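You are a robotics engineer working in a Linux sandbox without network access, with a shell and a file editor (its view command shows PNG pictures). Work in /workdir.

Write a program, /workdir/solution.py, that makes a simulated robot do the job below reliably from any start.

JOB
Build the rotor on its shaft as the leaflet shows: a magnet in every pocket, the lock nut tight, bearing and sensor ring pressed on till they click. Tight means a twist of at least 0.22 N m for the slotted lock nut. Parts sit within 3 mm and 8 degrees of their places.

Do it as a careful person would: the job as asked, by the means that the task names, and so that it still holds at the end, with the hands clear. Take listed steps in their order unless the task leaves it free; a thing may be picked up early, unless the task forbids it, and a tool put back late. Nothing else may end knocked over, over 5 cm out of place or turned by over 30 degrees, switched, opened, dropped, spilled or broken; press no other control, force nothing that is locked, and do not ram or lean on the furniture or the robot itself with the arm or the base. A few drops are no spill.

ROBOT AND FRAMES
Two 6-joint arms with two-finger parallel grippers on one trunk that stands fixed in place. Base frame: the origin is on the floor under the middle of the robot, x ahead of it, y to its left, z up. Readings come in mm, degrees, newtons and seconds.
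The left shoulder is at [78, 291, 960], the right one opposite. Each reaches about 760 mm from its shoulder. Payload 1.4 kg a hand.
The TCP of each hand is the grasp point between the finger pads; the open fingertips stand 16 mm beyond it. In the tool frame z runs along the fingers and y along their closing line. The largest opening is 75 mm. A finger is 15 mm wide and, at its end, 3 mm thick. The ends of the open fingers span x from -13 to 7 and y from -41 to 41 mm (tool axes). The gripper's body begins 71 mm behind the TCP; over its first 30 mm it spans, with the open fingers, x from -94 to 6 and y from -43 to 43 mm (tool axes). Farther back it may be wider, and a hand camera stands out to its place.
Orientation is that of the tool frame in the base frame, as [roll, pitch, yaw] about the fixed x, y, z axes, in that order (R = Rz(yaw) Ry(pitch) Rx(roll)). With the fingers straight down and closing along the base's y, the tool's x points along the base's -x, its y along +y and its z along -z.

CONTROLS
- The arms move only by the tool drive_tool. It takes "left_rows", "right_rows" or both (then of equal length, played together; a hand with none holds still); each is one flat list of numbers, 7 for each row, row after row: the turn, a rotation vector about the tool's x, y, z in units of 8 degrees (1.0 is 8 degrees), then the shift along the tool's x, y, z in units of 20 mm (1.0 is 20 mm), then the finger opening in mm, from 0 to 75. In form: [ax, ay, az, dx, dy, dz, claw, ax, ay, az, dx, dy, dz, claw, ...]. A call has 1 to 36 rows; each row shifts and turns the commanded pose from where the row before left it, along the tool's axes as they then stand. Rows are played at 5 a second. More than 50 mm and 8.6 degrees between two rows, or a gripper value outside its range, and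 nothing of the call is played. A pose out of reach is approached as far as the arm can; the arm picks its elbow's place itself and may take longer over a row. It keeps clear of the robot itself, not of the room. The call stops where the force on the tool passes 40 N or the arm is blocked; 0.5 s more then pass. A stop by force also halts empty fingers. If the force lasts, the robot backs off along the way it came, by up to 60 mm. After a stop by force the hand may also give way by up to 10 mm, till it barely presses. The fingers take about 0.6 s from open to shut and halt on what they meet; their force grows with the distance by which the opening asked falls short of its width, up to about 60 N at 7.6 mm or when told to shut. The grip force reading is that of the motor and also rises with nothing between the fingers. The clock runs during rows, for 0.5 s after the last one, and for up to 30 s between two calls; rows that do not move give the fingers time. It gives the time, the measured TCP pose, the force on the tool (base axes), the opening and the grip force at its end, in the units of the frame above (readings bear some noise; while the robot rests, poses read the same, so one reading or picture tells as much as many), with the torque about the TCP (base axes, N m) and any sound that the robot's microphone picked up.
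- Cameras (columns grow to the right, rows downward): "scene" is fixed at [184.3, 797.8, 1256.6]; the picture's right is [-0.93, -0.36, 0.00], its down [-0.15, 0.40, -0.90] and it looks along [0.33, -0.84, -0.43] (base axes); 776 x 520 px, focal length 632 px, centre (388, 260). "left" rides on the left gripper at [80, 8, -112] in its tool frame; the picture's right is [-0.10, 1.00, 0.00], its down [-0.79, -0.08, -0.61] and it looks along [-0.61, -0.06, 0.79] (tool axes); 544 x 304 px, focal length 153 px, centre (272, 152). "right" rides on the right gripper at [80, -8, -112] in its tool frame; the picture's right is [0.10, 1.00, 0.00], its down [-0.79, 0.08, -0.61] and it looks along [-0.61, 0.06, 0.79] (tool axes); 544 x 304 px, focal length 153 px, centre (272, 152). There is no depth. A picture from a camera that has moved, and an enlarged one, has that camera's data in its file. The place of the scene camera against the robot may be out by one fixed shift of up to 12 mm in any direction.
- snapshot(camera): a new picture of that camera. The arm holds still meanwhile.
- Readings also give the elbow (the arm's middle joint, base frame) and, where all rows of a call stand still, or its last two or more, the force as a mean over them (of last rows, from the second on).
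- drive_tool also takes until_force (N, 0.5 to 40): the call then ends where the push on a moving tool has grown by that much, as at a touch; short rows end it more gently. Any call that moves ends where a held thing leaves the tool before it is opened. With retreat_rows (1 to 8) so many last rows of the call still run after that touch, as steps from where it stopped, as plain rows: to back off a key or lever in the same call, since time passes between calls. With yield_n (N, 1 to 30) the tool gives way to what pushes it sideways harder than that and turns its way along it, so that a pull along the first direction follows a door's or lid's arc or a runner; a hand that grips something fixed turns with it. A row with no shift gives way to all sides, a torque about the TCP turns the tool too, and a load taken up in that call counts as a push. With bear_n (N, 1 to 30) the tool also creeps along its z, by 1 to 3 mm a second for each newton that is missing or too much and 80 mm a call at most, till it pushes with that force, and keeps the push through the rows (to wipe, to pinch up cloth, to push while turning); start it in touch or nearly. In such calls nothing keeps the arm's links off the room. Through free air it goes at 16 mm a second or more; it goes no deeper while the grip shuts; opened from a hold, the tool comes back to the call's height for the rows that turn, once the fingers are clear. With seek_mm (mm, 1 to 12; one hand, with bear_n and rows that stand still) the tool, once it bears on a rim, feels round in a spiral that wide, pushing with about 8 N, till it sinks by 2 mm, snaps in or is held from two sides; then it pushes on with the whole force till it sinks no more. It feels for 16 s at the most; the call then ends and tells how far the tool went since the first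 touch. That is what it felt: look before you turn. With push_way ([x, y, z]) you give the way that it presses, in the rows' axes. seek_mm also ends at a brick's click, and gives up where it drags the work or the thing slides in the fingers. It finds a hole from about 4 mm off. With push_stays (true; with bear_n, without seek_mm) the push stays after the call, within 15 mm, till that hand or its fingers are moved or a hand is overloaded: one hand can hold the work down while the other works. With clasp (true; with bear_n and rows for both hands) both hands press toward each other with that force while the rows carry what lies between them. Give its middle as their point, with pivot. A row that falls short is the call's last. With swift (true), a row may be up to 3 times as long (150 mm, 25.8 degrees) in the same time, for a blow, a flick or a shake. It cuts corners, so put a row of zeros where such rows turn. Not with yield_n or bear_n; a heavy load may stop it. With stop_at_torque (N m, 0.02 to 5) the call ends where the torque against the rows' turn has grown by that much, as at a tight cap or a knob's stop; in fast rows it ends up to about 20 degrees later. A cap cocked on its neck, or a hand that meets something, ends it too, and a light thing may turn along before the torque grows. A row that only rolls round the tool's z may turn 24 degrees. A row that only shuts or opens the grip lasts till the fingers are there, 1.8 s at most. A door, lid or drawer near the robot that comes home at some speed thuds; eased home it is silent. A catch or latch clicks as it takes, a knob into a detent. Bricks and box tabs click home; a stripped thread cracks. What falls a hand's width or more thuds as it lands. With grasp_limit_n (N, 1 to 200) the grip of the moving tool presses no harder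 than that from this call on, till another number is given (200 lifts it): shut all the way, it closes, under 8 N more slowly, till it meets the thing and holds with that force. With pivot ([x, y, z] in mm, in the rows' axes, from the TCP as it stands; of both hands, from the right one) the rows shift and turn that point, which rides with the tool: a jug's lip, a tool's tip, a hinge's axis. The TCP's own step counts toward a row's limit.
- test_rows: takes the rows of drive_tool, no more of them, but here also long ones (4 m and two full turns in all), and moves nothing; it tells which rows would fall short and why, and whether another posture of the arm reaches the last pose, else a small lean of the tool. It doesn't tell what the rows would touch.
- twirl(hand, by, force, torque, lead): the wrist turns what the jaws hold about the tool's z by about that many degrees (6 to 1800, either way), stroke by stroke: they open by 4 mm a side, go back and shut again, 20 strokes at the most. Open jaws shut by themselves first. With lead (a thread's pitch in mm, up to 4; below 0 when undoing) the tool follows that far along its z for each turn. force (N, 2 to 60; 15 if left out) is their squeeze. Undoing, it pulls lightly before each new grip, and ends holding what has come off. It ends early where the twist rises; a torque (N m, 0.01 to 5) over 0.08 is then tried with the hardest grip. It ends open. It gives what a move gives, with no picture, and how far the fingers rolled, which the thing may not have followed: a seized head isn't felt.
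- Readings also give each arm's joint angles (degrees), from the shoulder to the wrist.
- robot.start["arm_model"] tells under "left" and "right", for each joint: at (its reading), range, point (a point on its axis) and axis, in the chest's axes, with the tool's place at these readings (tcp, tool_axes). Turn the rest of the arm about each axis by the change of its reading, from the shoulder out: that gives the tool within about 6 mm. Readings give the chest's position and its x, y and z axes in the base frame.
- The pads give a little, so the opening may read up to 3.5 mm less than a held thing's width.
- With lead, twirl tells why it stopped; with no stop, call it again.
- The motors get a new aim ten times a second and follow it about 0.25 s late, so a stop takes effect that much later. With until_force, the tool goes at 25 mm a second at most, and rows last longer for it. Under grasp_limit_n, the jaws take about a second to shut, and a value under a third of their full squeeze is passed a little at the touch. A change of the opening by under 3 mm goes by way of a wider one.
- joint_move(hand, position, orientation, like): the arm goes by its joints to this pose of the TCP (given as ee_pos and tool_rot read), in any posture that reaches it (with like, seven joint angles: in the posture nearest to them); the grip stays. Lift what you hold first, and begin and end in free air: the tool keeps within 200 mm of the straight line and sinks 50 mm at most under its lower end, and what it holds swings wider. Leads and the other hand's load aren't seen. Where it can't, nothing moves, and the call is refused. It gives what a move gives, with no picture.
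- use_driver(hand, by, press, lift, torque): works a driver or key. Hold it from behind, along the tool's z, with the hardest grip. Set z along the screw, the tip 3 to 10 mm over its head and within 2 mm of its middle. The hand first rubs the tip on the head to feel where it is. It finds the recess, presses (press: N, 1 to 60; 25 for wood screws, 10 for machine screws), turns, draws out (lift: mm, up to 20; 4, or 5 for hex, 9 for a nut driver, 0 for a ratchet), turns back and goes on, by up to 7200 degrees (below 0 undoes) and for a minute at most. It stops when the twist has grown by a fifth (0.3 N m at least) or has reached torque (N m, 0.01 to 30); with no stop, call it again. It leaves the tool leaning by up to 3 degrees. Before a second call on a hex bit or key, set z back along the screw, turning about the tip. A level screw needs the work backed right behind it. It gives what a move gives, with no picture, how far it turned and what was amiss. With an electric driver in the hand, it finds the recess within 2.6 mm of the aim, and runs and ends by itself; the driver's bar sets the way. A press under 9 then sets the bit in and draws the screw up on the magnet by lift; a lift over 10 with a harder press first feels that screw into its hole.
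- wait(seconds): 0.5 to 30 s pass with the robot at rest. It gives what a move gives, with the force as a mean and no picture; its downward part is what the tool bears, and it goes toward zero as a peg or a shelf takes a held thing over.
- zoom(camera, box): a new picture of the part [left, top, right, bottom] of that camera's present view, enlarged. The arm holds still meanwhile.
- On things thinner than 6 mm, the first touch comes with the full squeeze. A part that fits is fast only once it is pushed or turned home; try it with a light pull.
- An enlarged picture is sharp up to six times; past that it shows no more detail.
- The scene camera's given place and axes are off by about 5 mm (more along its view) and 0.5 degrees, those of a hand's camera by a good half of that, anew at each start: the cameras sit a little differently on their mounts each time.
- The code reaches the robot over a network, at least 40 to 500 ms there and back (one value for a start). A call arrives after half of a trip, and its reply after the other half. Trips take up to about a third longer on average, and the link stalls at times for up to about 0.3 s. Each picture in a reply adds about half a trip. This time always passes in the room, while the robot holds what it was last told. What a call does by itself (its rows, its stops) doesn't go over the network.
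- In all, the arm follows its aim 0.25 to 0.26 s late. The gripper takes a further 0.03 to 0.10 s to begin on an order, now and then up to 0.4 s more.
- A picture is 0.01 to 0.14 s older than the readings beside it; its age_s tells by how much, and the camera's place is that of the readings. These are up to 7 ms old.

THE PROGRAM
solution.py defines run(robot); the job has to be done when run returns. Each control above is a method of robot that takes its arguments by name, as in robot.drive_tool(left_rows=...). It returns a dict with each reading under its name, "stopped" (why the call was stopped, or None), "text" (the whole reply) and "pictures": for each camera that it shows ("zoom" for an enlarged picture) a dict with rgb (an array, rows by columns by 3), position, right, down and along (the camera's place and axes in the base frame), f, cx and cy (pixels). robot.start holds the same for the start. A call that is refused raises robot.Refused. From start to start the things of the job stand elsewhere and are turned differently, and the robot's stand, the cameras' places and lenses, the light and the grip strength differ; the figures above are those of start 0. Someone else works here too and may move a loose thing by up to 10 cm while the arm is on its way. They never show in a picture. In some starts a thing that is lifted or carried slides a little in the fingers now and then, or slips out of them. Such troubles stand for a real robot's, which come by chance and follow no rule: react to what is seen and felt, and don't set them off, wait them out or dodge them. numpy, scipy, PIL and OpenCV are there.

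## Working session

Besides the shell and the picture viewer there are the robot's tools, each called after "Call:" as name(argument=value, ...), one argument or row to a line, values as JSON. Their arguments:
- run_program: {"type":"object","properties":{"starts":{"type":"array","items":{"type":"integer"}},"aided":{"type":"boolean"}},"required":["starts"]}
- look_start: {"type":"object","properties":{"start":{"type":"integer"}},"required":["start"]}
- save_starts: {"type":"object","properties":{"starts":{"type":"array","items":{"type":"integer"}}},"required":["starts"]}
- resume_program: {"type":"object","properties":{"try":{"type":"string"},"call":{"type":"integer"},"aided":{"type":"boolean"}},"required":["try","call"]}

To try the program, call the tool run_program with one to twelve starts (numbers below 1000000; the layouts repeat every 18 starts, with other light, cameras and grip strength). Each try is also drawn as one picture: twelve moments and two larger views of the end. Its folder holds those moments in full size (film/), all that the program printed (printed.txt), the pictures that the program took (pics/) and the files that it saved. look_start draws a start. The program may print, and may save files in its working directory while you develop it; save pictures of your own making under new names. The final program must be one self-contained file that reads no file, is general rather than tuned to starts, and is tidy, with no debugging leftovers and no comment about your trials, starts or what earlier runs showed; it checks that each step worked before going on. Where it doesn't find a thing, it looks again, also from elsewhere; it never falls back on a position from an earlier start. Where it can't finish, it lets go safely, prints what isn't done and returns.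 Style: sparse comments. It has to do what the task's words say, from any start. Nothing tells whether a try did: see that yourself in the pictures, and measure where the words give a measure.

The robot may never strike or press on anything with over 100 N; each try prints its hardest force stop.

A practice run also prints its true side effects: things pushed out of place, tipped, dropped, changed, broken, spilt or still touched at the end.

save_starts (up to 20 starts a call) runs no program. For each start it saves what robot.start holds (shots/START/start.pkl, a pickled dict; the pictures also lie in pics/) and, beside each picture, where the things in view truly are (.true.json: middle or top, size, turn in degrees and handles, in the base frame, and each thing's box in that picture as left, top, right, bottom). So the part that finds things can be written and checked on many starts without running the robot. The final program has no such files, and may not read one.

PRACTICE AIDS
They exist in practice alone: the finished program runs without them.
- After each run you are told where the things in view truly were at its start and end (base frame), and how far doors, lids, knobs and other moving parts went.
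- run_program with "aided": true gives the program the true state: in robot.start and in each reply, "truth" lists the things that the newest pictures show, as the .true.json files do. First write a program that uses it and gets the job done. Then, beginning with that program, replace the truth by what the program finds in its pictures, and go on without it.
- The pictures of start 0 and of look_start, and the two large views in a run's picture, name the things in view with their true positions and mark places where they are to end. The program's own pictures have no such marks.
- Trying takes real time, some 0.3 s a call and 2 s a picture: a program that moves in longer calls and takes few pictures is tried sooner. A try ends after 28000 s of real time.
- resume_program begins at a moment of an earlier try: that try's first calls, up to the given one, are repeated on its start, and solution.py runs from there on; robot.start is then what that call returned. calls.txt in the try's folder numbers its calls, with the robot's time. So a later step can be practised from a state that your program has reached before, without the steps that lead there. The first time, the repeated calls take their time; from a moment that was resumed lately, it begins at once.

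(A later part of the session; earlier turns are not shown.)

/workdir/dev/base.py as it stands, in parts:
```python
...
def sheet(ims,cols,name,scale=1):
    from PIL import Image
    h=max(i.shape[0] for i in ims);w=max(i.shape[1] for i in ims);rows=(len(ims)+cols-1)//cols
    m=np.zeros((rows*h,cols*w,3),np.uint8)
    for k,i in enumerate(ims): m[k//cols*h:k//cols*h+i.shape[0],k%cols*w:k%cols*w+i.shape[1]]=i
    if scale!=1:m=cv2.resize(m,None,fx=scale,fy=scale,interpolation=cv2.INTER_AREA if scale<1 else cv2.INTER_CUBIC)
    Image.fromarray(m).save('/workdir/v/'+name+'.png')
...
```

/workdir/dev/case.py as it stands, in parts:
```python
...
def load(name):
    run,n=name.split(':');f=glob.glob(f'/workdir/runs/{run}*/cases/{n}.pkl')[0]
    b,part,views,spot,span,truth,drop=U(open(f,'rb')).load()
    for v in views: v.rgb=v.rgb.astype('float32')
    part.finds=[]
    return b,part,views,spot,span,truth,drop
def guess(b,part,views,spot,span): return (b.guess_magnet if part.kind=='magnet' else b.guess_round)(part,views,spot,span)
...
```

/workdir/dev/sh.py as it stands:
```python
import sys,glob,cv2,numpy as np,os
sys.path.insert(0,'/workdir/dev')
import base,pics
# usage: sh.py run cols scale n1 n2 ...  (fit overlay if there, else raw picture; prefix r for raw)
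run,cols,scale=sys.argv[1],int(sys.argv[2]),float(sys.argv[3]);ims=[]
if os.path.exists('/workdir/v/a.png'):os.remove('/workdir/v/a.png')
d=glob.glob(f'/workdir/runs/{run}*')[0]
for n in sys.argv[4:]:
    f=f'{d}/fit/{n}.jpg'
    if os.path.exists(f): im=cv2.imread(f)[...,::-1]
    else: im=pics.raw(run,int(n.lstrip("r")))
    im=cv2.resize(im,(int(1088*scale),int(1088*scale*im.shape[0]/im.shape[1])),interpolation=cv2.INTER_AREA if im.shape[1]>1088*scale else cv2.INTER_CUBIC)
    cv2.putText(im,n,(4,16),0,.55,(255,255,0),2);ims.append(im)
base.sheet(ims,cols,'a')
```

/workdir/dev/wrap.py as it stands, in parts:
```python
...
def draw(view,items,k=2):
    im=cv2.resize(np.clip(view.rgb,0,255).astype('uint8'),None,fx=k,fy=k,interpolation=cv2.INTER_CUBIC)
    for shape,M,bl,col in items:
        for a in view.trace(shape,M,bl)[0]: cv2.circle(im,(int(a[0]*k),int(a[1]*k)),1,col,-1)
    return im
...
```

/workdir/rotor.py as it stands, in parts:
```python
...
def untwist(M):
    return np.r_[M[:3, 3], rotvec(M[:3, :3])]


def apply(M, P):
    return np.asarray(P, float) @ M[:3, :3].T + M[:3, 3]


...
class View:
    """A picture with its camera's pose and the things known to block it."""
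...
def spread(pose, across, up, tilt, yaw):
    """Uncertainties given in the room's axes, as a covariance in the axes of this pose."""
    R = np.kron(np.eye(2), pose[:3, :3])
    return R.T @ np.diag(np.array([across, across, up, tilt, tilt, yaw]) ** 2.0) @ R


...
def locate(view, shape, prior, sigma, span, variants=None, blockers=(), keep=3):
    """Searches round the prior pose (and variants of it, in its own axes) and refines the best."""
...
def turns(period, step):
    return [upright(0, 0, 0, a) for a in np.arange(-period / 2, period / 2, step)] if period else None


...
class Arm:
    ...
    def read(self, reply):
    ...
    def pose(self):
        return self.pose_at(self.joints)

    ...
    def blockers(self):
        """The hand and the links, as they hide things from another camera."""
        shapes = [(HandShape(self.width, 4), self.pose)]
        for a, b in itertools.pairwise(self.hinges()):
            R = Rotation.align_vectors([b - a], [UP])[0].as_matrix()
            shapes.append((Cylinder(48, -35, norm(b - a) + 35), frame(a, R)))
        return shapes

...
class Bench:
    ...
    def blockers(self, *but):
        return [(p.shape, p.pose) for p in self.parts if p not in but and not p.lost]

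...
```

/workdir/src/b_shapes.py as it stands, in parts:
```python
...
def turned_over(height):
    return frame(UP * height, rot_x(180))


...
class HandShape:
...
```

```bash
cd /workdir; for s in 133 135; do echo == $s; grep -E "STEP|INJECT|TROUBLE|GUESS|AGAIN|FOUND|HOLD|ASIDE|CHECK |CRASH|HOPELESS|NOT DROP|TRUE" runs/050_start$s/log.txt | cut -c1-170 | head -70; done
```

```text
== 133
[67] STEP drop bearing 90 | real 120
[79] INJECT bearing [392. 122. 815.] tilt 90
[81] TROUBLE a bearing slipped out of the left hand
[91] TRUE None spot [390. 118.]
[91] GUESS bearing 0.5865103323562569 (array([389.03, 118.78, 757.02]), array([-1., -0., -0.]))
[103] TRUE None spot [389. 118.]
[103] AGAIN bearing 0.5687591282670726 (array([389.33, 118.6 , 756.62]), array([-1.  , -0.  , -0.01]))
[112] TRUE None spot [390. 119.]
[112] AGAIN bearing 0.5954703234616151 (array([389.35, 118.49, 756.89]), array([-1., -0.,  0.]))
[124] TRUE None spot [ 382. -610.]
[124] GUESS bearing -0.06186636730427986 (array([ 333.27, -648.71,  747.01]), array([-0., -0.,  1.]))
[145] TRUE None spot [484.  83.]
[145] GUESS bearing 0.11639269961265886 (array([451.28,  81.19, 734.1 ]), array([-0.93, -0.  , -0.38]))
[154] TRUE None spot [503. 150.]
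[154] GUESS bearing -0.06999999999999995 (array([502.54, 150.26, 745.  ]), array([0., 0., 1.]))
[165] TRUE None spot [530.  -5.]
[165] GUESS bearing 0.17333777849640042 (array([530.9 , -42.69, 775.83]), array([ 0.01, -0.06,  1.  ]))
[176] TRUE None spot [530.  -5.]
[176] GUESS bearing 0.23640245800281534 (array([545.75, -35.2 , 771.56]), array([-1.  , -0.  , -0.02]))
[187] TRUE None spot [485. -50.]
[187] GUESS bearing 0.24216525308476833 (array([517.76, -51.04, 768.79]), array([0.42, 0.29, 0.86]))
[198] TRUE None spot [485. -50.]
[198] GUESS bearing 0.20618378687232852 (array([518.06, -48.14, 768.06]), array([ 0.58, -0.29,  0.76]))
[209] TRUE None spot [575. -50.]
[209] GUESS bearing 0.17811436503499023 (array([555.13, -59.83, 770.39]), array([-1.  , -0.  , -0.02]))
[220] TRUE None spot [575. -50.]
[220] GUESS bearing 0.28511230623526906 (array([548.65, -42.72, 769.  ]), array([-1.  ,  0.  ,  0.02]))
[231] TRUE None spot [530. -95.]
[231] GUESS bearing 0.0677628723397371 (array([530.07, -93.05, 741.6 ]), array([0.  , 0.04, 1.  ]))
[242] TRUE None spot [530. -95.]
[242] GUESS bearing 0.18309048020333363 (array([530.23, -57.57, 775.9 ]), array([0.  , 0.08, 1.  ]))
[253] TRUE None spot [ 398. -243.]
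[253] GUESS bearing 0.21826094895852355 (array([ 426.57, -264.13,  749.5 ]), array([-0.84,  0.06,  0.54]))
[262] TRUE None spot [ 363. -304.]
[262] GUESS bearing -0.06999999999999995 (array([ 363.4 , -303.82,  745.  ]), array([0., 0., 1.]))
[318] TRUE ([388.0, 119.0, 756.0], 90, [737.0, 775.0]) spot [390. 118.]
[318] GUESS bearing 0.5844440465072614 (array([389.3 , 118.73, 756.58]), array([-1., -0.,  0.]))
[330] TRUE ([388.0, 119.0, 756.0], 90, [737.0, 775.0]) spot [389. 118.]
[330] AGAIN bearing 0.5727723196250339 (array([389.19, 118.5 , 756.85]), array([-1.  , -0.  ,  0.01]))
[330] FOUND bearing [389.19 118.5  756.85] [-1.   -0.    0.01]
[330] HOLD 0.9616488911210354 right (55, Grip(width=32.0, opening=46.0, height=np.float64(-3.4737122245662704), setback=np.float64(4.999930894808717), squeeze=60, weight=
[343] ASIDE 1.815697003443491 [ 465. -330.  740.    0.    0.  -75.] False -34.454484947803245
[353] CHECK bearing [ 463. -327.  745.] None 597s
[353] STEP drop ring 150 | real 761
[363] TROUBLE min() iterable argument is empty
[363] CRASH Traceback (most recent call last):
[365] ASIDE 2.1580272781804865e-07 [375.  15. 740.   0.   0.  45.] False 40.371422660360096
[366] TROUBLE a ring slipped out of the right hand
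[378] TRUE None spot [374.  16.]
[378] GUESS ring 0.7294225820170599 (array([385.39,  25.53, 757.55]), array([-1., -0.,  0.]))
[378] FOUND ring [385.39  25.53 757.55] [-1. -0.  0.]
[378] HOLD 1.0554643585476617 right (55, Grip(width=34.0, opening=48.0, height=np.float64(-3.508487784399108), setback=np.float64(4.999992795746412), squeeze=60, weight=0
[385] TROUBLE a ring is not where it was
[398] TRUE None spot [387.  30.]
[398] GUESS ring 0.7306109711553743 (array([385.37,  25.83, 757.58]), array([-1., -0., -0.]))
[398] FOUND ring [385.37  25.83 757.58] [-1.  0.  0.]
[398] HOLD 2.6359126186490824 left (55, Grip(width=34.0, opening=48.0, height=np.float64(-3.480276384288686), setback=np.float64(4.982704809034203), squeeze=60, weight=0.
[412] ASIDE 1.219845365973947 [405. 285. 740.   0.   0.  60.] False -34.984841605642
[421] CHECK ring [399. 282. 745.] None 125s
[421] STEP drop stack 160 | real 904
[433] TROUBLE min() iterable argument is empty
[433] CRASH Traceback (most recent call last):
[435] ASIDE 9.413298625641269e-05 [ 405. -105.  740.    0.    0.   30.] False 40.3255220635844
[444] CHECK stack [ 404. -105.  753.] ([402.0, -109.0, 753.0], 0, [740.0, 766.0]) 28s
[444] STEP drop nut 160 | real 959
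[454] TROUBLE min() iterable argument is empty
[454] CRASH Traceback (most recent call last):
[456] ASIDE 0.0031767365609111343 [360. -30. 740.   0.   0.  45.] False 40.274173198669686
[465] CHECK nut [360. -30. 746.] None 31s
[465] STEP drop disc 100 | real 1008
== 135
[70] STEP drop nut 160 | real 129
[80] TROUBLE min() iterable argument is empty
[80] CRASH Traceback (most recent call last):
[82] ASIDE 1.1682683367541575e-07 [ 360. -300.  740.    0.    0.    0.] False 40.15550574429098
[91] CHECK nut [ 362. -300.  746.] None 29s
[91] STEP drop disc 100 | real 180
[106] INJECT disc [316.  91. 814.] tilt 100
[108] TROUBLE a disc slipped out of the left hand
[118] TRUE ([295.0, 58.0, 744.0], 180, [740.0, 748.0]) spot [316.  88.]
[118] GUESS disc 0.8517825030627378 (array([294.81,  56.58, 746.08]), array([ 0.  , -0.01,  1.  ]))
[118] FOUND disc [294.82  56.54 746.08] [ 0.   -0.01  1.  ]
[119] CHECK disc [295.  57. 746.] ([295.0, 58.0, 744.0], 180, [740.0, 748.0]) 27s
[119] STEP drop ring 90 | real 263
[134] INJECT ring [318. -93. 815.] tilt 89
[136] TROUBLE a ring slipped out of the right hand
[146] TRUE None spot [316. -89.]
[146] GUESS ring 0.7812244554190872 (array([ 326.59, -109.37,  746.74]), array([-0.,  0.,  1.]))
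[146] FOUND ring [ 326.59 -109.35  746.74] [-0.  0.  1.]
[147] CHECK ring [ 327. -109.  747.] None 23s
[147] STEP drop stack 160 | real 339
[161] TROUBLE min() iterable argument is empty
[161] CRASH Traceback (most recent call last):
[163] ASIDE 0.002492905464371534 [300. 165. 740.   0.   0.  60.] False 40.11945478045024
[172] CHECK stack [300. 164. 753.] ([300.0, 160.0, 753.0], 0, [740.0, 766.0]) 31s
[172] STEP drop nut 90 | real 408
[184] INJECT nut [ 404. -320.  813.] tilt 89
[186] TROUBLE a nut slipped out of the right hand
[196] TRUE None spot [ 404. -314.]
[196] GUESS nut 0.7139619606292605 (array([ 392.59, -282.27,  746.14]), array([ 0., -0.,  1.]))
[196] FOUND nut [ 392.59 -282.3   746.14] [ 0. -0.  1.]
[197] CHECK nut [ 393. -282.  746.] None 25s
[197] STEP drop stack 90 | real 478
[210] INJECT stack [ 437. -351.  815.] tilt 89
[212] TROUBLE a stack slipped out of the right hand
[222] TRUE ([432.0, -365.0, 769.0], 90, [730.0, 809.0]) spot [ 438. -360.]
[222] GUESS stack 0.6146088875027474 (array([ 432.15, -364.92,  769.91]), array([-0.87,  0.49,  0.01]))
[234] TRUE ([432.0, -365.0, 769.0], 90, [730.0, 809.0]) spot [ 431. -367.]
[234] AGAIN stack 0.7113053066808811 (array([ 431.92, -364.95,  770.08]), array([-0.87,  0.49,  0.01]))
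[234] FOUND stack [ 431.92 -364.95  770.08] [-0.87  0.49  0.01]
[234] HOLD 3.3017088782901234 right (55, Grip(width=58.0, opening=72.0, height=np.float64(-3.337574840332877), setback=np.float64(12.998985270685832), squeeze=60, weight=
[246] ASIDE 1.6021595294434845 [ 435. -360.  740.    0.    0.  -75.] False -33.98609812889185
[255] CHECK stack [ 433. -358.  753.] ([435.0, -358.0, 753.0], 0, [740.0, 766.0]) 91s
[255] STEP drop bearing 90 | real 622
[269] TROUBLE a bearing slipped out of the left hand
[279] TRUE None spot [523. 174.]
[279] GUESS bearing 0.677003741819065 (array([508.84, 151.56, 745.71]), array([0.  , 0.01, 1.  ]))
[291] TRUE None spot [509. 152.]
[291] AGAIN bearing 0.6014986349955632 (array([508.54, 151.8 , 744.05]), array([-0.,  0.,  1.]))
[291] FOUND bearing [508.54 151.82 744.05] [-0.  0.  1.]
[292] CHECK bearing [509. 152. 744.] None 40s
[292] STEP drop ring 150 | real 707
[305] TROUBLE min() iterable argument is empty
[305] CRASH Traceback (most recent call last):
[307] ASIDE 7.371134224291226e-05 [315. 150. 740.   0.   0.  60.] False 40.00482611490815
[316] CHECK ring [314. 150. 745.] None 28s
[316] STEP drop stack 160 | real 766
[327] TROUBLE min() iterable argument is empty
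[327] CRASH Traceback (most recent call last):
[329] ASIDE 0.006732435093350754 [375. -30. 740.   0.   0.  45.] False 40.01074285293152
[338] CHECK stack [376. -29. 753.] ([375.0, -33.0, 753.0], 0, [740.0, 766.0]) 39s
[338] STEP drop nut 160 | real 832
[350] TROUBLE min() iterable argument is empty
[350] CRASH Traceback (most recent call last):
[352] ASIDE 0.0022849554273200877 [ 405. -315.  740.    0.    0.    0.] False 44.73704121200551
[361] CHECK nut [ 406. -315.  746.] None 27s
[361] STEP drop disc 100 | real 883
[374] INJECT disc [ 497. -314.  813.] tilt 99
[376] TROUBLE a disc slipped out of the right hand
[386] TRUE ([471.0, -356.0, 744.0], 0, [740.0, 748.0]) spot [ 497. -317.]
[386] GUESS disc 0.8785215357022275 (array([ 471.21, -356.04,  744.44]), array([-0.01,  0.01,  1.  ]))
```

```bash
cd /workdir; f(){ grep -E "STEP|INJECT|TROUBLE|GUESS|AGAIN|FOUND|HOLD|ASIDE|CHECK |HOPELESS|NOT DROP|TRUE \(" runs/050_start$1/log.txt | sed 's/array//g; s/np.float64//g; s/\(\.[0-9][0-9]\)[0-9]*/\1/g' | cut -c1-130; }; echo == 133; f 133 | awk -F'[][]' '$2>465'; echo == 135; f 135 | awk -F'[][]' '$2>386'; echo == 136; f 136
```

```text
== 133
[480] TROUBLE the right arm was stopped
[482] ASIDE 2.63e-06 [ 510. -180.  740.    0.    0.   15.] False 39.92
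[492] CHECK disc [ 507. -182.  744.] ([507.0, -183.0, 744.0], 0, [740.0, 748.0]) 30s
[492] STEP drop ring 90 | real 1082
[505] INJECT ring [407. 288. 813.] tilt 90
[507] TROUBLE a ring slipped out of the left hand
[517] GUESS ring 0.76 (([400.77, 286.29, 757.07]), ([-1.,  0., -0.]))
[517] FOUND ring [400.77 286.29 757.07] [-1. -0.  0.]
[517] HOLD 1.07 right (55, Grip(width=34.0, opening=48.0, height=(-3.49), setback=(4.99), squeeze=60, weight=0.1, aside=(0.04)), 4
[525] TROUBLE a ring is not where it was
[539] GUESS ring 0.76 (([400.62, 286.43, 757.24]), ([-1.,  0.,  0.]))
[539] FOUND ring [400.62 286.43 757.24] [-1.  0.  0.]
[539] HOLD 1.76 left (55, Grip(width=34.0, opening=48.0, height=(-3.49), setback=(4.99), squeeze=60, weight=0.1, aside=(-7.74e-15)
[553] ASIDE 1.22 [405. 285. 740.   0.   0.  60.] False -35.14
[562] CHECK ring [405. 286. 745.] None 90s
== 135
[387] CHECK disc [ 471. -356.  744.] ([471.0, -356.0, 744.0], 0, [740.0, 748.0]) 22s
[387] STEP drop ring 90 | real 950
[401] INJECT ring [ 345. -358.  815.] tilt 90
[403] TROUBLE a ring slipped out of the right hand
[413] GUESS ring 0.73 (([ 345.23, -364.96,  758.26]), ([-1.  ,  0.  ,  0.01]))
[413] FOUND ring [ 345.23 -364.96  758.26] [-1.    0.    0.01]
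[413] HOLD 3.43 right (55, Grip(width=34.0, opening=48.0, height=(-3.55), setback=(4.99), squeeze=60, weight=0.1, aside=(0.02)), -
[426] ASIDE 0.44 [ 330. -285.  740.    0.    0.  -30.] False -34.81
[435] CHECK ring [ 323. -284.  745.] None 70s
[435] STEP drop stack 160 | real 1072
[450] TROUBLE min() iterable argument is empty
[452] ASIDE 0.00 [375. -30. 740.   0.   0. -45.] False 39.78
[461] CHECK stack [376. -32. 753.] ([376.0, -29.0, 753.0], 0, [740.0, 766.0]) 29s
[461] STEP drop nut 90 | real 1142
[476] INJECT nut [ 315. -100.  814.] tilt 89
[478] TROUBLE a nut slipped out of the right hand
[488] GUESS nut 0.63 (([ 313.28, -106.49,  756.5 ]), ([-0.76, -0.65, -0.  ]))
[500] AGAIN nut 0.65 (([ 312.8 , -106.31,  756.33]), ([-0.75,  0.66,  0.  ]))
[509] AGAIN nut 0.65 (([ 313.24, -106.23,  756.4 ]), ([-0.77,  0.64,  0.  ]))
[509] FOUND nut [ 313.24 -106.23  756.4 ] [-0.77  0.64  0.  ]
[509] HOLD 1.32 left (55, Grip(width=30.0, opening=44.0, height=(-3.48), setback=(5.49), squeeze=60, weight=0.4, aside=(2.33e-14))
[514] TROUBLE a nut is not where it was
[527] GUESS nut 0.63 (([ 313.14, -106.59,  756.64]), ([-0.76,  0.65, -0.  ]))
[539] AGAIN nut 0.64 (([ 313.04, -106.28,  756.36]), ([-0.75, -0.66,  0.  ]))
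[548] AGAIN nut 0.66 (([ 313.16, -106.2 ,  756.23]), ([-0.76, -0.65,  0.  ]))
[548] FOUND nut [ 313.16 -106.2   756.23] [-0.76 -0.65  0.  ]
[548] HOLD 2.95 right (50, Grip(width=30.0, opening=44.0, height=(-3.49), setback=(5.49), squeeze=60, weight=0.4, aside=(-0.03)), 
[551] TROUBLE a nut is not where it was
[562] GUESS nut 0.64 (([ 312.73, -106.6 ,  756.7 ]), ([-0.75,  0.66, -0.  ]))
[574] AGAIN nut 0.65 (([ 312.74, -106.56,  756.14]), ([-0.75,  0.67, -0.  ]))
[574] FOUND nut [ 312.74 -106.56  756.14] [-0.75 -0.67  0.  ]
[574] HOLD 5.35 left (55, Grip(width=30.0, opening=44.0, height=(-3.50), setback=(5.49), squeeze=60, weight=0.4, aside=(1.28e-14))
[579] TROUBLE a nut is not where it was
[592] GUESS nut 0.60 (([ 312.73, -107.15,  756.53]), ([-0.66, -0.75, -0.05]))
[604] AGAIN nut 0.64 (([ 312.96, -106.69,  756.81]), ([-0.77, -0.64, -0.  ]))
[613] AGAIN nut 0.65 (([ 312.95, -106.61,  756.36]), ([-0.76, -0.65,  0.  ]))
[613] FOUND nut [ 312.95 -106.61  756.36] [-0.76 -0.65  0.  ]
[613] HOLD 6.95 right (50, Grip(width=30.0, opening=44.0, height=(-3.49), setback=(5.49), squeeze=60, weight=0.4, aside=(-0.02)), 
[616] TROUBLE a nut is not where it was
[627] GUESS nut 0.64 (([ 313.11, -106.56,  756.35]), ([-0.75,  0.66, -0.  ]))
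[639] AGAIN nut 0.65 (([ 313.16, -106.54,  756.71]), ([-0.77, -0.64,  0.  ]))
[648] AGAIN nut 0.66 (([ 313.09, -106.32,  756.19]), ([-0.77,  0.64,  0.  ]))
[670] GUESS nut 0.0 (([375.09, 707.15, 755.1 ]), ([-1.  ,  0.01,  0.08]))
== 136
[81] STEP drop disc 100 | real 152
[86] TROUBLE a disc is not where it was
[97] TRUE ([569.0, 295.0, 744.0], 0, [740.0, 748.0]) spot [473. 288.]
[97] GUESS disc 0.23 (([530.13, 295.67, 800.31]), ([-0.67, -0.22,  0.71]))
[109] TRUE ([569.0, 295.0, 744.0], 0, [740.0, 748.0]) spot [572. 296.]
[109] GUESS disc 0.87 (([569.47, 296.94, 741.52]), ([-0.01, -0.02,  1.  ]))
[109] FOUND disc [569.39 296.95 741.52] [-0.01 -0.02  1.  ]
[110] CHECK disc [569. 297. 742.] ([569.0, 295.0, 744.0], 0, [740.0, 748.0]) 51s
[110] STEP drop ring 90 | real 216
[123] INJECT ring [ 406. -103.  814.] tilt 90
[125] TROUBLE a ring slipped out of the right hand
[135] GUESS ring 0.76 (([ 405.76, -108.24,  757.84]), ([-1., -0., -0.]))
[135] FOUND ring [ 405.76 -108.24  757.84] [-1.  0.  0.]
[135] HOLD 3.29 right (50, Grip(width=34.0, opening=48.0, height=(-3.52), setback=(4.99), squeeze=60, weight=0.1, aside=(-3.98e-14
[147] ASIDE 3.66 [ 360. -270.  740.    0.    0.   75.] False -39.29
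[156] CHECK ring [ 359. -271.  745.] None 67s
[156] STEP drop stack 160 | real 346
[169] TROUBLE min() iterable argument is empty
[171] ASIDE 9.94e-05 [ 405. -105.  740.    0.    0.   30.] False 40.38
[180] CHECK stack [ 407. -104.  753.] ([406.0, -107.0, 753.0], 0, [740.0, 766.0]) 30s
[180] STEP drop nut 90 | real 407
[196] TROUBLE the left arm was stopped
[198] ASIDE 2.10e-07 [405. 300. 740.   0.   0.   0.] False 39.82
[207] CHECK nut [404. 299. 746.] None 34s
[207] STEP drop stack 90 | real 494
[223] INJECT stack [487. 338. 809.] tilt 90
[225] TROUBLE a stack slipped out of the left hand
[236] TRUE ([437.0, 382.0, 753.0], 180, [740.0, 766.0]) spot [479. 342.]
[236] GUESS stack 0.81 (([436.11, 383.84, 752.75]), ([-0.02,  0.03, -1.  ]))
[236] FOUND stack [436.11 383.84 752.75] [-0.02  0.03 -1.  ]
[236] HOLD 14.50 left (55, Grip(width=58.0, opening=72.0, height=(-16.49), setback=(-0.29), squeeze=60, weight=3.6, aside=(0.37)),
[248] ASIDE 1.28 [360. 375. 740.   0.   0. -30.] True -125.31
[256] HOLD 0.68 left (60, Grip(width=58.0, opening=72.0, height=(-3.5), setback=(12.99), squeeze=60, weight=3.6, aside=(0.19)), -3
[268] ASIDE 0.00 [360. 375. 740.   0.   0.  15.] False -29.63
[277] CHECK stack [355. 374. 753.] ([356.0, 372.0, 753.0], 0, [740.0, 766.0]) 110s
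[277] STEP drop bearing 90 | real 655
[294] INJECT bearing [ 404. -113.  810.] tilt 90
[296] TROUBLE a bearing slipped out of the right hand
[306] GUESS bearing 0.61 (([ 401.26, -112.34,  757.76]), ([-1., -0., -0.]))
[318] AGAIN bearing 0.46 (([ 401.17, -111.89,  756.97]), ([-1.  , -0.  ,  0.01]))
[327] AGAIN bearing 0.56 (([ 401.27, -112.02,  757.49]), ([-1.  , -0.  , -0.01]))
[339] GUESS bearing -0.05 (([ 347.  , -587.77,  745.48]), ([-0., -0.,  1.]))
[358] GUESS bearing 0.17 (([516.64, -50.14, 759.77]), ([-0.  , -0.01,  1.  ]))
[369] GUESS bearing 0.04 (([543.81, -56.63, 765.34]), ([0.05, 0.02, 1.  ]))
[380] GUESS bearing 0.17 (([529.39, -63.48, 761.64]), ([0.05, 0.01, 1.  ]))
[391] GUESS bearing 0.52 (([625.53, -26.7 , 767.37]), ([-1.  , -0.  ,  0.01]))
[397] AGAIN bearing -0.03 (([601.5 , -13.74, 753.64]), ([-1., -0.,  0.]))
[406] GUESS bearing 0.01 (([440.71,  38.92, 746.64]), ([ 0.53, -0.01,  0.85]))
[417] GUESS bearing 0.12 (([530.32, -42.57, 775.49]), ([ 0.01, -0.03,  1.  ]))
[428] GUESS bearing 0.03 (([549.94, -43.73, 755.64]), ([0.  , 0.01, 1.  ]))
[439] GUESS bearing 0.27 (([ 442.1 , -292.91,  751.81]), ([-0.98,  0.01, -0.21]))
[448] GUESS bearing 0.22 (([581.88, -44.48, 747.72]), ([-0.79,  0.02, -0.61]))
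[459] GUESS bearing 0.26 (([560.68, -57.89, 760.54]), ([-1.  ,  0.  , -0.02]))
[468] GUESS bearing 0.15 (([435.09, 139.85, 748.36]), ([-1.  ,  0.  ,  0.02]))
[479] GUESS bearing -0.06 (([ 499.07, -344.22,  745.  ]), ([0., 0., 1.]))
[533] GUESS bearing 0.60 (([ 400.95, -112.12,  756.17]), ([-1., -0.,  0.]))
[545] AGAIN bearing 0.53 (([ 401.04, -112.12,  757.36]), ([-1.  ,  0.  ,  0.01]))
[554] AGAIN bearing 0.56 (([ 401.22, -112.07,  757.31]), ([-1.  ,  0.  , -0.01]))
[566] GUESS bearing -0.0 (([ 344.39, -592.76,  745.75]), ([ 0., -0.,  1.]))
[585] GUESS bearing 0.16 (([527.55, -31.01, 757.63]), ([-1.,  0., -0.]))
[596] GUESS bearing 0.21 (([518.69, -67.65, 771.85]), ([-1.  , -0.  , -0.01]))
[607] GUESS bearing 0.13 (([538.85, -65.22, 762.19]), ([ 0.61, -0.13,  0.78]))
[618] GUESS bearing 0.02 (([631.37, -27.62, 759.93]), ([-1.  , -0.  , -0.03]))
[627] GUESS bearing 0.27 (([401.02,  78.93, 759.9 ]), ([-0.96, -0.  , -0.29]))
[638] GUESS bearing 0.20 (([532.37, -52.26, 782.64]), ([-0.08, -0.02,  1.  ]))
[649] GUESS bearing 0.40 (([547.54, -45.85, 763.9 ]), ([-1.  , -0.  , -0.02]))
[655] AGAIN bearing 0.18 (([553.39, -65.1 , 770.55]), ([-1.  ,  0.  , -0.01]))
[666] GUESS bearing 0.13 (([586.44, -66.58, 746.51]), ([-1.  , -0.  , -0.01]))
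[677] GUESS bearing 0.16 (([540.36, -58.37, 769.78]), ([ 0., -0.,  1.]))
[688] GUESS bearing 0.37 (([ 452.57, -315.01,  745.64]), ([-0.99,  0.  , -0.12]))
[700] AGAIN bearing 0.21 (([ 459.55, -317.29,  746.17]), ([-0.04, -0.01,  1.  ]))
[711] GUESS bearing 0.35 (([419.32, 132.64, 744.29]), ([-0.97,  0.  ,  0.26]))
```

```bash
cd /workdir; awk -F'[][]' '$2>=509 && $2<=514 || $2>=548 && $2<=551' runs/050_start135/log.txt | cut -c1-150 | grep -v "mv "; awk -F'[][]' '$2>=378 && $2<=385' runs/050_start133/log.txt | cut -c1-150 | grep -v "mv ";  awk -F'[][]' '$2>=474 && $2<=481' runs/050_start133/log.txt | cut -c1-250; awk -F'[][]' '$2>=192 && $2<=196' runs/050_start136/log.txt | cut -c1-250; python3 dev/sh.py 050_start135 2 0.7 514 551 r514 r551
```

```text
[509] TRUE None spot [ 313. -105.]
[509] AGAIN nut 0.6553273408695698 (array([ 313.24, -106.23,  756.4 ]), array([-0.77,  0.64,  0.  ]))
[509] FOUND nut [ 313.24 -106.23  756.4 ] [-0.77  0.64  0.  ]
[509] HOLD 1.3240697008208036 left (55, Grip(width=30.0, opening=44.0, height=np.float64(-3.4894480811502717), setback=np.float64(5.49998987790055), s
[514] TROUBLE a nut is not where it was
[548] TRUE None spot [ 313. -108.]
[548] AGAIN nut 0.6641012333377744 (array([ 313.16, -106.2 ,  756.23]), array([-0.76, -0.65,  0.  ]))
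[548] FOUND nut [ 313.16 -106.2   756.23] [-0.76 -0.65  0.  ]
[548] HOLD 2.952531539698071 right (50, Grip(width=30.0, opening=44.0, height=np.float64(-3.499030376373298), setback=np.float64(5.499906641282749), s
[551] TROUBLE a nut is not where it was
[378] TRUE None spot [374.  16.]
[378] GUESS ring 0.7294225820170599 (array([385.39,  25.53, 757.55]), array([-1., -0.,  0.]))
[378] FOUND ring [385.39  25.53 757.55] [-1. -0.  0.]
[378] HOLD 1.0554643585476617 right (55, Grip(width=34.0, opening=48.0, height=np.float64(-3.508487784399108), setback=np.float64(4.999992795746412), 
[385] TROUBLE a ring is not where it was
[477] TEXT drive_tool None | right hand out of reach, approached as far as the arm can: row 36 (row 36: the arm would meet the robot's body; short by 7.0 mm and 1.0 degrees) / right joints allow a turn about the tool's z of: [210.0, 0.0]
[480] TROUBLE the right arm was stopped
[480] CHECKPOINT  real 1052
[194] TEXT drive_tool None | left hand out of reach, approached as far as the arm can: row 32 (row 32: the arm would meet the robot's body; short by 5.0 mm and 1.0 degrees) / left joints allow a turn about the tool's z of: [0.0, -140.0]
[196] TROUBLE the left arm was stopped
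[196] CHECKPOINT  real 460
```

View /workdir/v/a.png

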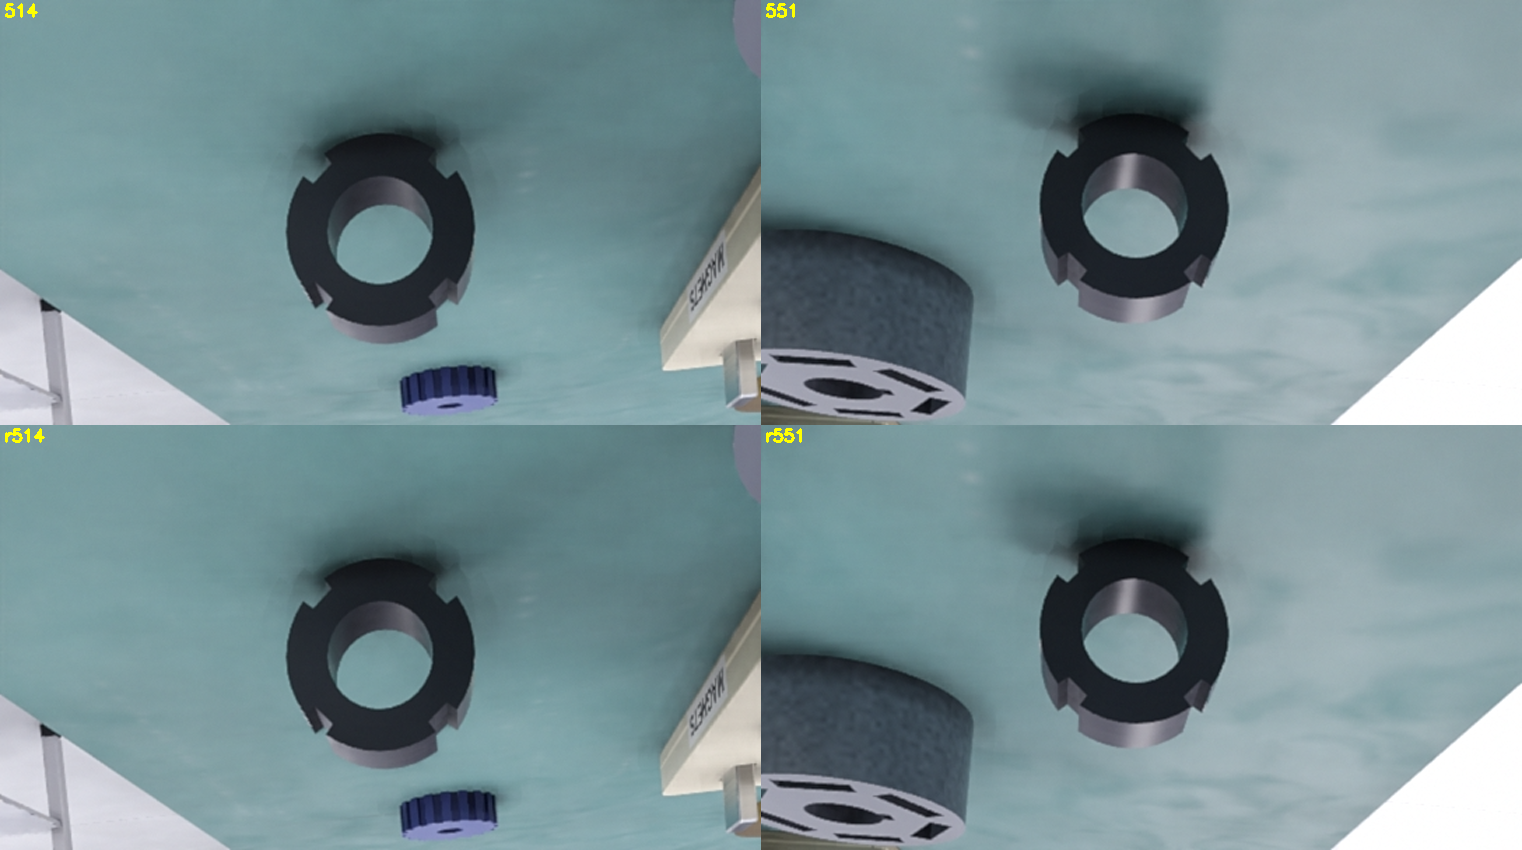

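```bash
cd /workdir; cat dev/case.py; sed -n 1,259p src/b_shapes.py | grep -n "def \|^[A-Z_]* =" | head -60; grep -n "def spread" -A8 src/*.py; grep -n "def locate" -A40 src/c_vision.py
```

```text
import sys;sys.path.insert(0,'/workdir/dev')
from wrap import *
import rotor as R,base
from rotor import *
def load(name):
    run,n=name.split(':');f=glob.glob(f'/workdir/runs/{run}*/cases/{n}.pkl')[0]
    b,part,views,spot,span,truth,drop=U(open(f,'rb')).load()
    for v in views: v.rgb=v.rgb.astype('float32')
    part.finds=[]
    return b,part,views,spot,span,truth,drop
def guess(b,part,views,spot,span): return (b.guess_magnet if part.kind=='magnet' else b.guess_round)(part,views,spot,span)
if __name__=='__main__':
    ims=[]
    for name in sys.argv[1:]:
        b,part,views,spot,span,truth,_=load(name);s,M=guess(b,part,views,spot,span)[:2]
        print(name,'%.2f'%s,M is not None and (Part(part.kind,M).middle,M[2,:3]),truth)
        for v in (views+views[-1:]*3)[:3]:
            im=draw(v,[(part.shape,M,(),(255,0,0))] if M is not None else [],1);cv2.putText(im,name,(4,16),0,.5,(255,255,0),1);ims.append(im)
        if os.environ.get('ST'):
            near=[p for p in b.standing() if norm(p.spot-spot)<190]
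            ims+=[np.dstack([(strangeness(v,near,b.leaflet)*255).astype('uint8')]*3) for v in (views+views[-1:]*3)[:3]]
    base.sheet(ims,3,'a')
5:def circle(r, z, shade=0, centre=(0, 0), step=3.0, gaps=()):
14:def line(a, b, shade=0, step=2.5, trim=0.8):
23:def outline(points, z, shade=0, step=2.5, trim=0.8, closed=True):
28:def rectangle(x0, x1, y0, y1):
32:def moved(M, edges):
37:    def __init__(self, r, z0, z1, centre=(0, 0)):
40:    def sides(self, eye, step=2.5):
48:    def distance(self, P):
51:    def hides(self, eye, P, grow):
62:    def points(self):
71:    def __init__(self, corners):
75:    def distance(self, P):
78:    def hides(self, eye, P, grow):
87:    def __init__(self, xs, ys, zs):
91:    def points(self):
99:    def __init__(self, edges, solids, round_solids=(), symmetry=0):
104:    def edges(self, eye):
108:    def hides(self, eye, P, grow):
114:    def cloud(self):
120:def turned_over(height):
124:def round_part(radius, height, face, symmetry, others=(), gaps=(), step=3.0, chamfer=0.0):
133:def keyed_bore(z):
138:def pocket_rims(z):
143:def make_nut():
151:def make_magnet():
160:def make_tray(slots):
168:def make_fixture():
181:POCKET_ANGLES = range(30, 360, 60)
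182:POCKET_RADIUS = 21.48
183:MAGNET_SIZE = np.array([4.6, 16.6, 24.0])
184:MAGNET_MIDDLE = UP * 12
185:TRAY_HEIGHT = 11.8
186:TRAY_SLOTS = [frame((x, y, 4)) for x in (-24, 24) for y in (-48, 0, 48)]
187:TRAY_BORDER = outline(rectangle(-39.5, 39.5, -67.5, 67.5), TRAY_HEIGHT, trim=4)[:, :3]
188:SHAFT_TOP = 154.0
189:FIXTURE = make_fixture()
190:SHAPES = {
200:SLOTTED_TRAY = make_tray(TRAY_SLOTS)
203:FINGER_PROFILE = [(16.0, 2.82), (-11.26, 7.62), (-35.0, 17.45), (-58.0, 26.0)]
206:def finger_hulls(sign):
207:    def section(z, thick):
213:FINGERS = {sign: finger_hulls(sign) for sign in (-1, 1)}
214:CAMERA_BLOCK = apply(frame((80, 0, -111.3), rot_y(-37.5)), Box((-11, 11), (-21, 21), (-24, 0)).corners)
215:HAND_BODY = [Box((-94, 10), (-48, 48), (-101, -58)), Box((-76, -12), (-34, 34), (-200, -101)),
217:MOUNT = {"left": frame((80, 8, -111.3), rot((-28.47, -31.37, 91.78))),
219:HAND_OUTLINE = np.vstack([HAND_BODY[0].corners, lattice([0], (-55, 55), [FINGER_TIP])])
223:def room_to_stand(M):
232:    def __init__(self, width, boxes=2):
237:    def edges(self, eye):
250:    def hides(self, eye, P, grow):
256:    def corners(self):
src/c_vision.py:96:def spread(pose, across, up, tilt, yaw):
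src/c_vision.py-97-    """Uncertainties given in the room's axes, as a covariance in the axes of this pose."""
src/c_vision.py-98-    R = np.kron(np.eye(2), pose[:3, :3])
src/c_vision.py-99-    return R.T @ np.diag(np.array([across, across, up, tilt, tilt, yaw]) ** 2.0) @ R
src/c_vision.py-100-
src/c_vision.py-101-
src/c_vision.py-102-def refine(views, shape, start, prior, sigma, blockers=(), reaches=(5, 3, 2, 2)):
src/c_vision.py-103-    """Pulls the shape's edges onto those of the pictures, held near the prior pose."""
src/c_vision.py-104-    M, held = start, prior_info(sigma)
149:def locate(view, shape, prior, sigma, span, variants=None, blockers=(), keep=3):
150-    """Searches round the prior pose (and variants of it, in its own axes) and refines the best."""
151-    variants = [np.eye(4)] if variants is None else variants
152-    rough = sorted(((*best_shift(view, shape, prior @ V, span, blockers), i) for i, V in enumerate(variants)),
153-                   key=lambda r: -r[0])[:keep]
154-    fits = [refine([view], shape, M, prior @ variants[i], sigma, blockers, (7, 5, 3, 2, 2)) for _, M, i in rough]
155-    _, M, i = rough[0]
156-    fits.append(refine([view], shape, M, prior @ variants[i], sigma, blockers, (14, 10, 7, 5, 3, 2, 2)))
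157-    return max(fits, key=lambda f: f.score)
158-
159-
160-def turns(period, step):
161-    return [upright(0, 0, 0, a) for a in np.arange(-period / 2, period / 2, step)] if period else None
162-
163-
```

```bash
cd /workdir; sed -n 96,150p src/b_shapes.py; sed -n 186,200p src/b_shapes.py; cat > dev/t1.py <<'E'
from case import *
import pickle
def hand_view(run,n,b,arm):
    calls={c[0]:c for c in pickle.load(open(glob.glob(f'/workdir/runs/{run}*/calls.pkl')[0],'rb'))}
    prev=max(k for k in calls if k<n and calls[k][1] in('drive_tool','joint_move','wait') and arm.side+'_ee_pos' in calls[k][3])
    arm.read(calls[prev][3])
    f=glob.glob(f'/workdir/runs/{run}*/pics/{n:03d}_*.png')[0];p=dict(calls[n][3]['pictures']['zoom']);p['rgb']=cv2.imread(f)[...,::-1]
    v=View(p,arm.pose@arm.mount);v.blockers.append((HandShape(arm.width),arm.pose));return v
ims=[]
for run,c,n,side in (('050_start135',509,514,'left'),('050_start135',548,551,'right'),('050_start133',378,385,'right'),('050_start133',517,525,'right')):
    b,part,views,spot,span,truth,_=load(f'{run}:{c}');s,M=guess(b,part,views,spot,span)
    v=hand_view(run,n,b,b.arms[side])
    for P in (M,M@turned_over(part.shape.height)):
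        fit=locate(v,part.shape,P,spread(P,14,1.5,.5,4),14,turns(part.shape.symmetry,6),b.blockers(part),6)
        print(n,fit.score,fit.count,untwist(inv(P)@fit.pose),apply(inv(P),v.camera[:3,3]))
        ims.append(draw(v,[(part.shape,fit.pose,(),(255,0,0))],1))
base.sheet(ims,2,'a')
E
cd dev; python3 t1.py
```

```text
class Shape:
    def __init__(self, edges, solids, round_solids=(), symmetry=0):
        self.fixed, self.solids, self.round_solids = np.vstack(edges), list(solids), list(round_solids)
        self.symmetry = symmetry
        self._cloud = None

    def edges(self, eye):
        E = np.vstack([self.fixed] + [c.sides(eye) for c in self.round_solids])
        return E[~self.hides(eye, E[:, :3], -0.12)]

    def hides(self, eye, P, grow):
        hidden = np.zeros(len(P), bool)
        for solid in self.solids:
            hidden |= solid.hides(eye, P, grow)
        return hidden

    def cloud(self):
        if self._cloud is None:
            self._cloud = np.vstack([s.points() for s in self.solids])
        return self._cloud


def turned_over(height):
    return frame(UP * height, rot_x(180))


def round_part(radius, height, face, symmetry, others=(), gaps=(), step=3.0, chamfer=0.0):
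    """The edges of the face are found on the underside too."""
    body = Cylinder(radius, chamfer, height - chamfer)
    face = np.vstack([circle(radius, body.z1, gaps=gaps, step=step), *face])
    shape = Shape([face, moved(turned_over(height), face), *others], [body], [body], symmetry)
    shape.radius, shape.height = radius, height
    return shape


def keyed_bore(z):
    slot = [(8.8, -2.37), (11.75, -2.37), (11.75, 2.37), (8.8, 2.37)]
    return [circle(9.1, z, 1, step=2, gaps=[(0, 19)]), outline(slot, z, 1, 0.7, 0.5, closed=False)]


def pocket_rims(z):
    rim = outline(rectangle(18.76, 24.21, -8.72, 8.72), z, 1, 1.8)
    return [moved(upright(0, 0, 0, a), rim) for a in POCKET_ANGLES]


def make_nut():
    slot = outline([(14.8, 2), (12.6, 2), (12.6, -2), (14.8, -2)], 11, 0, 0.8, 0.5, closed=False)
    flanks = np.vstack([line((14.85, y, 0), (14.85, y, 11), step=2) for y in (-2, 2)])
    angles = range(0, 360, 90)
    slots, flanks = ([moved(upright(0, 0, 0, a), edges) for a in angles] for edges in (slot, flanks))
    return round_part(15, 11, [circle(8.2, 11, 1, step=1.5), *slots], 90, flanks, [(a, 10) for a in angles], 1.5)


TRAY_SLOTS = [frame((x, y, 4)) for x in (-24, 24) for y in (-48, 0, 48)]
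TRAY_BORDER = outline(rectangle(-39.5, 39.5, -67.5, 67.5), TRAY_HEIGHT, trim=4)[:, :3]
SHAFT_TOP = 154.0
FIXTURE = make_fixture()
SHAPES = {
    "disc": round_part(29, 8, keyed_bore(8), 360),
    "stack": round_part(29, 26, keyed_bore(26), 360, pocket_rims(26)),
    "nut": make_nut(),
    "bearing": round_part(16, 10, [circle(r, 9.3, shade, step=2) for r, shade in ((12.95, 1), (8.85, -1), (6, 1))], 0,
                          step=2, chamfer=0.7),
    "ring": round_part(17, 10, [circle(4.5, 10, 1, step=0.8)], 0, step=1.5),
    "magnet": make_magnet(),
    "tray": make_tray([]),
}
SLOTTED_TRAY = make_tray(TRAY_SLOTS)Traceback (most recent call last):
  File "/workdir/dev/t1.py", line 12, in <module>
    v=hand_view(run,n,b,b.arms[side])
  File "/workdir/dev/t1.py", line 7, in hand_view
    f=glob.glob(f'/workdir/runs/{run}*/pics/{n:03d}_*.png')[0];p=dict(calls[n][3]['pictures']['zoom']);p['rgb']=cv2.imread(f)[...,::-1]
      ~~~~~~~~~~~~~~~~~~~~~~~~~~~~~~~~~~~~~~~~~~~~~~~~~~~~~^^^
IndexError: list index out of range
```

View /workdir/v/a.png

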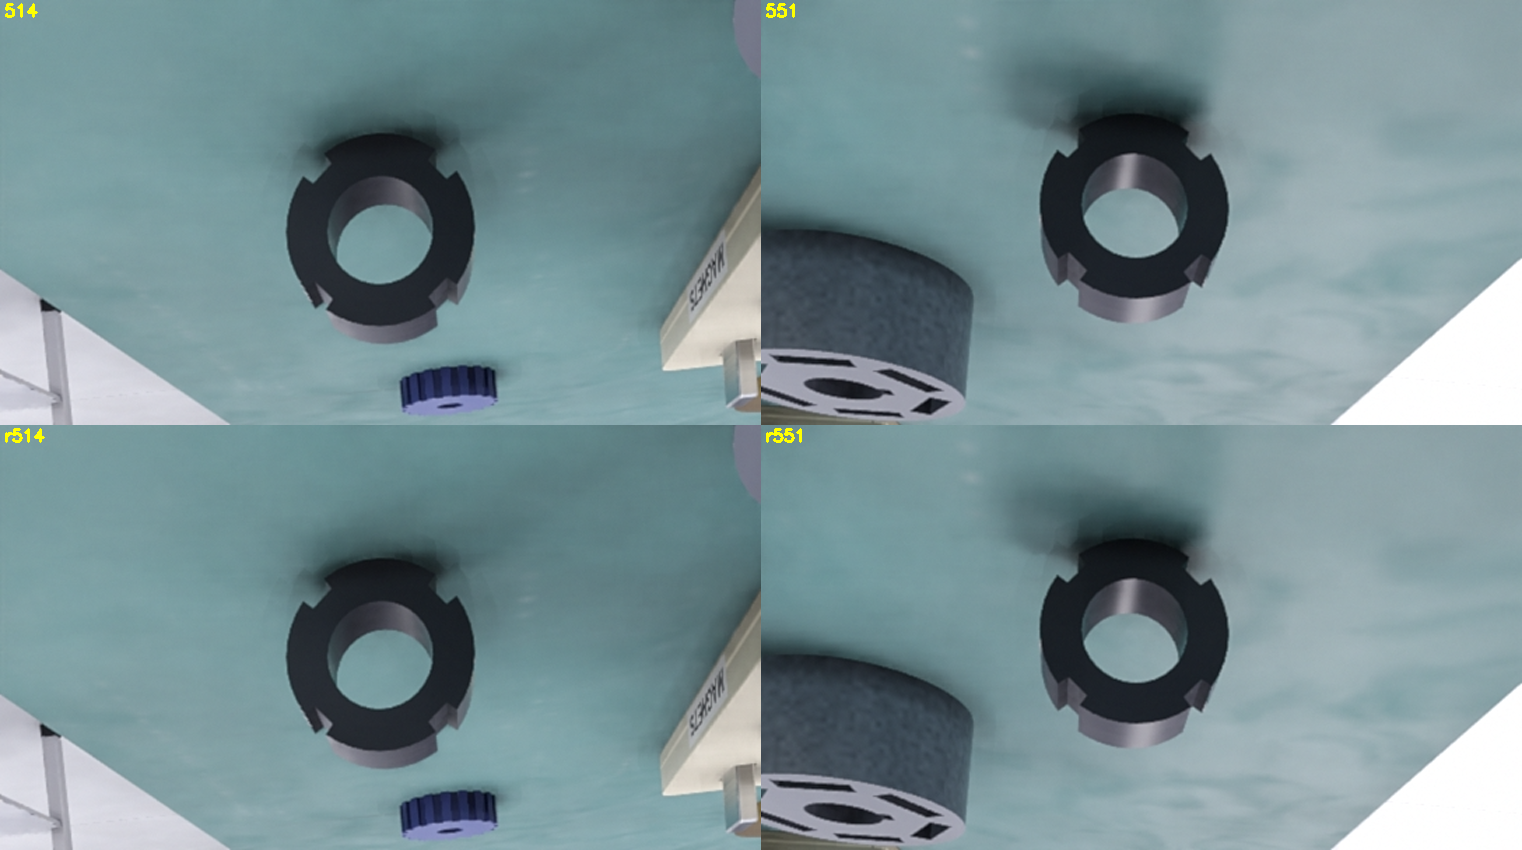

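```bash
cd /workdir; cat dev/sh.py; ls runs/050_start135/pics | head -5
```

```text
import sys,glob,cv2,numpy as np,os
sys.path.insert(0,'/workdir/dev')
import base,pics
# usage: sh.py run cols scale n1 n2 ...  (fit overlay if there, else raw picture; prefix r for raw)
run,cols,scale=sys.argv[1],int(sys.argv[2]),float(sys.argv[3]);ims=[]
if os.path.exists('/workdir/v/a.png'):os.remove('/workdir/v/a.png')
d=glob.glob(f'/workdir/runs/{run}*')[0]
for n in sys.argv[4:]:
    f=f'{d}/fit/{n}.jpg'
    if os.path.exists(f): im=cv2.imread(f)[...,::-1]
    else: im=pics.raw(run,int(n.lstrip("r")))
    im=cv2.resize(im,(int(1088*scale),int(1088*scale*im.shape[0]/im.shape[1])),interpolation=cv2.INTER_AREA if im.shape[1]>1088*scale else cv2.INTER_CUBIC)
    cv2.putText(im,n,(4,16),0,.55,(255,255,0),2);ims.append(im)
base.sheet(ims,cols,'a')
000_left.json
000_left.png
000_right.json
000_right.png
000_scene.json
```

```bash
cd /workdir/dev; python3 - <<'E'
s=open('t1.py').read()
s=s.replace("f=glob.glob(f'/workdir/runs/{run}*/pics/{n:03d}_*.png')[0];","import pics;").replace("cv2.imread(f)[...,::-1]","pics.raw(run,n)")
open('t1.py','w').write(s)
E
python3 t1.py
```

```text
514 0.5460735062752718 167 [-1.49  2.08 -5.24 -0.19  0.52 -0.72] [-48.68  32.1  154.66]
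514 0.5460099104805847 167 [-1.4  -2.12  5.24 -0.17 -0.52  0.71] [ -48.68  -32.1  -143.66]
551 0.5261229724691794 169 [-0.87  0.63 -1.36  0.51  0.07  1.35] [-60.64 -42.81 158.53]
551 0.5260499874478562 169 [-0.86 -0.53  1.35  0.54 -0.09 -1.39] [ -60.64   42.81 -147.53]
385 0.4502716756042747 135 [-2.11  3.59  4.54  0.18  0.07 -0.  ] [ -34.76   -3.87 -136.47]
385 0.4506434555720254 135 [-2.09 -3.56 -4.54  0.2  -0.1   0.  ] [-34.76   3.87 146.47]
525 0.4480545474886348 131 [-3.06  1.56  2.76  0.05  0.1  -0.  ] [ -34.1    -6.94 -138.32]
525 0.4495074071798926 131 [-3.04 -1.56 -2.77 -0.   -0.13  0.  ] [-34.1    6.94 148.32]
```

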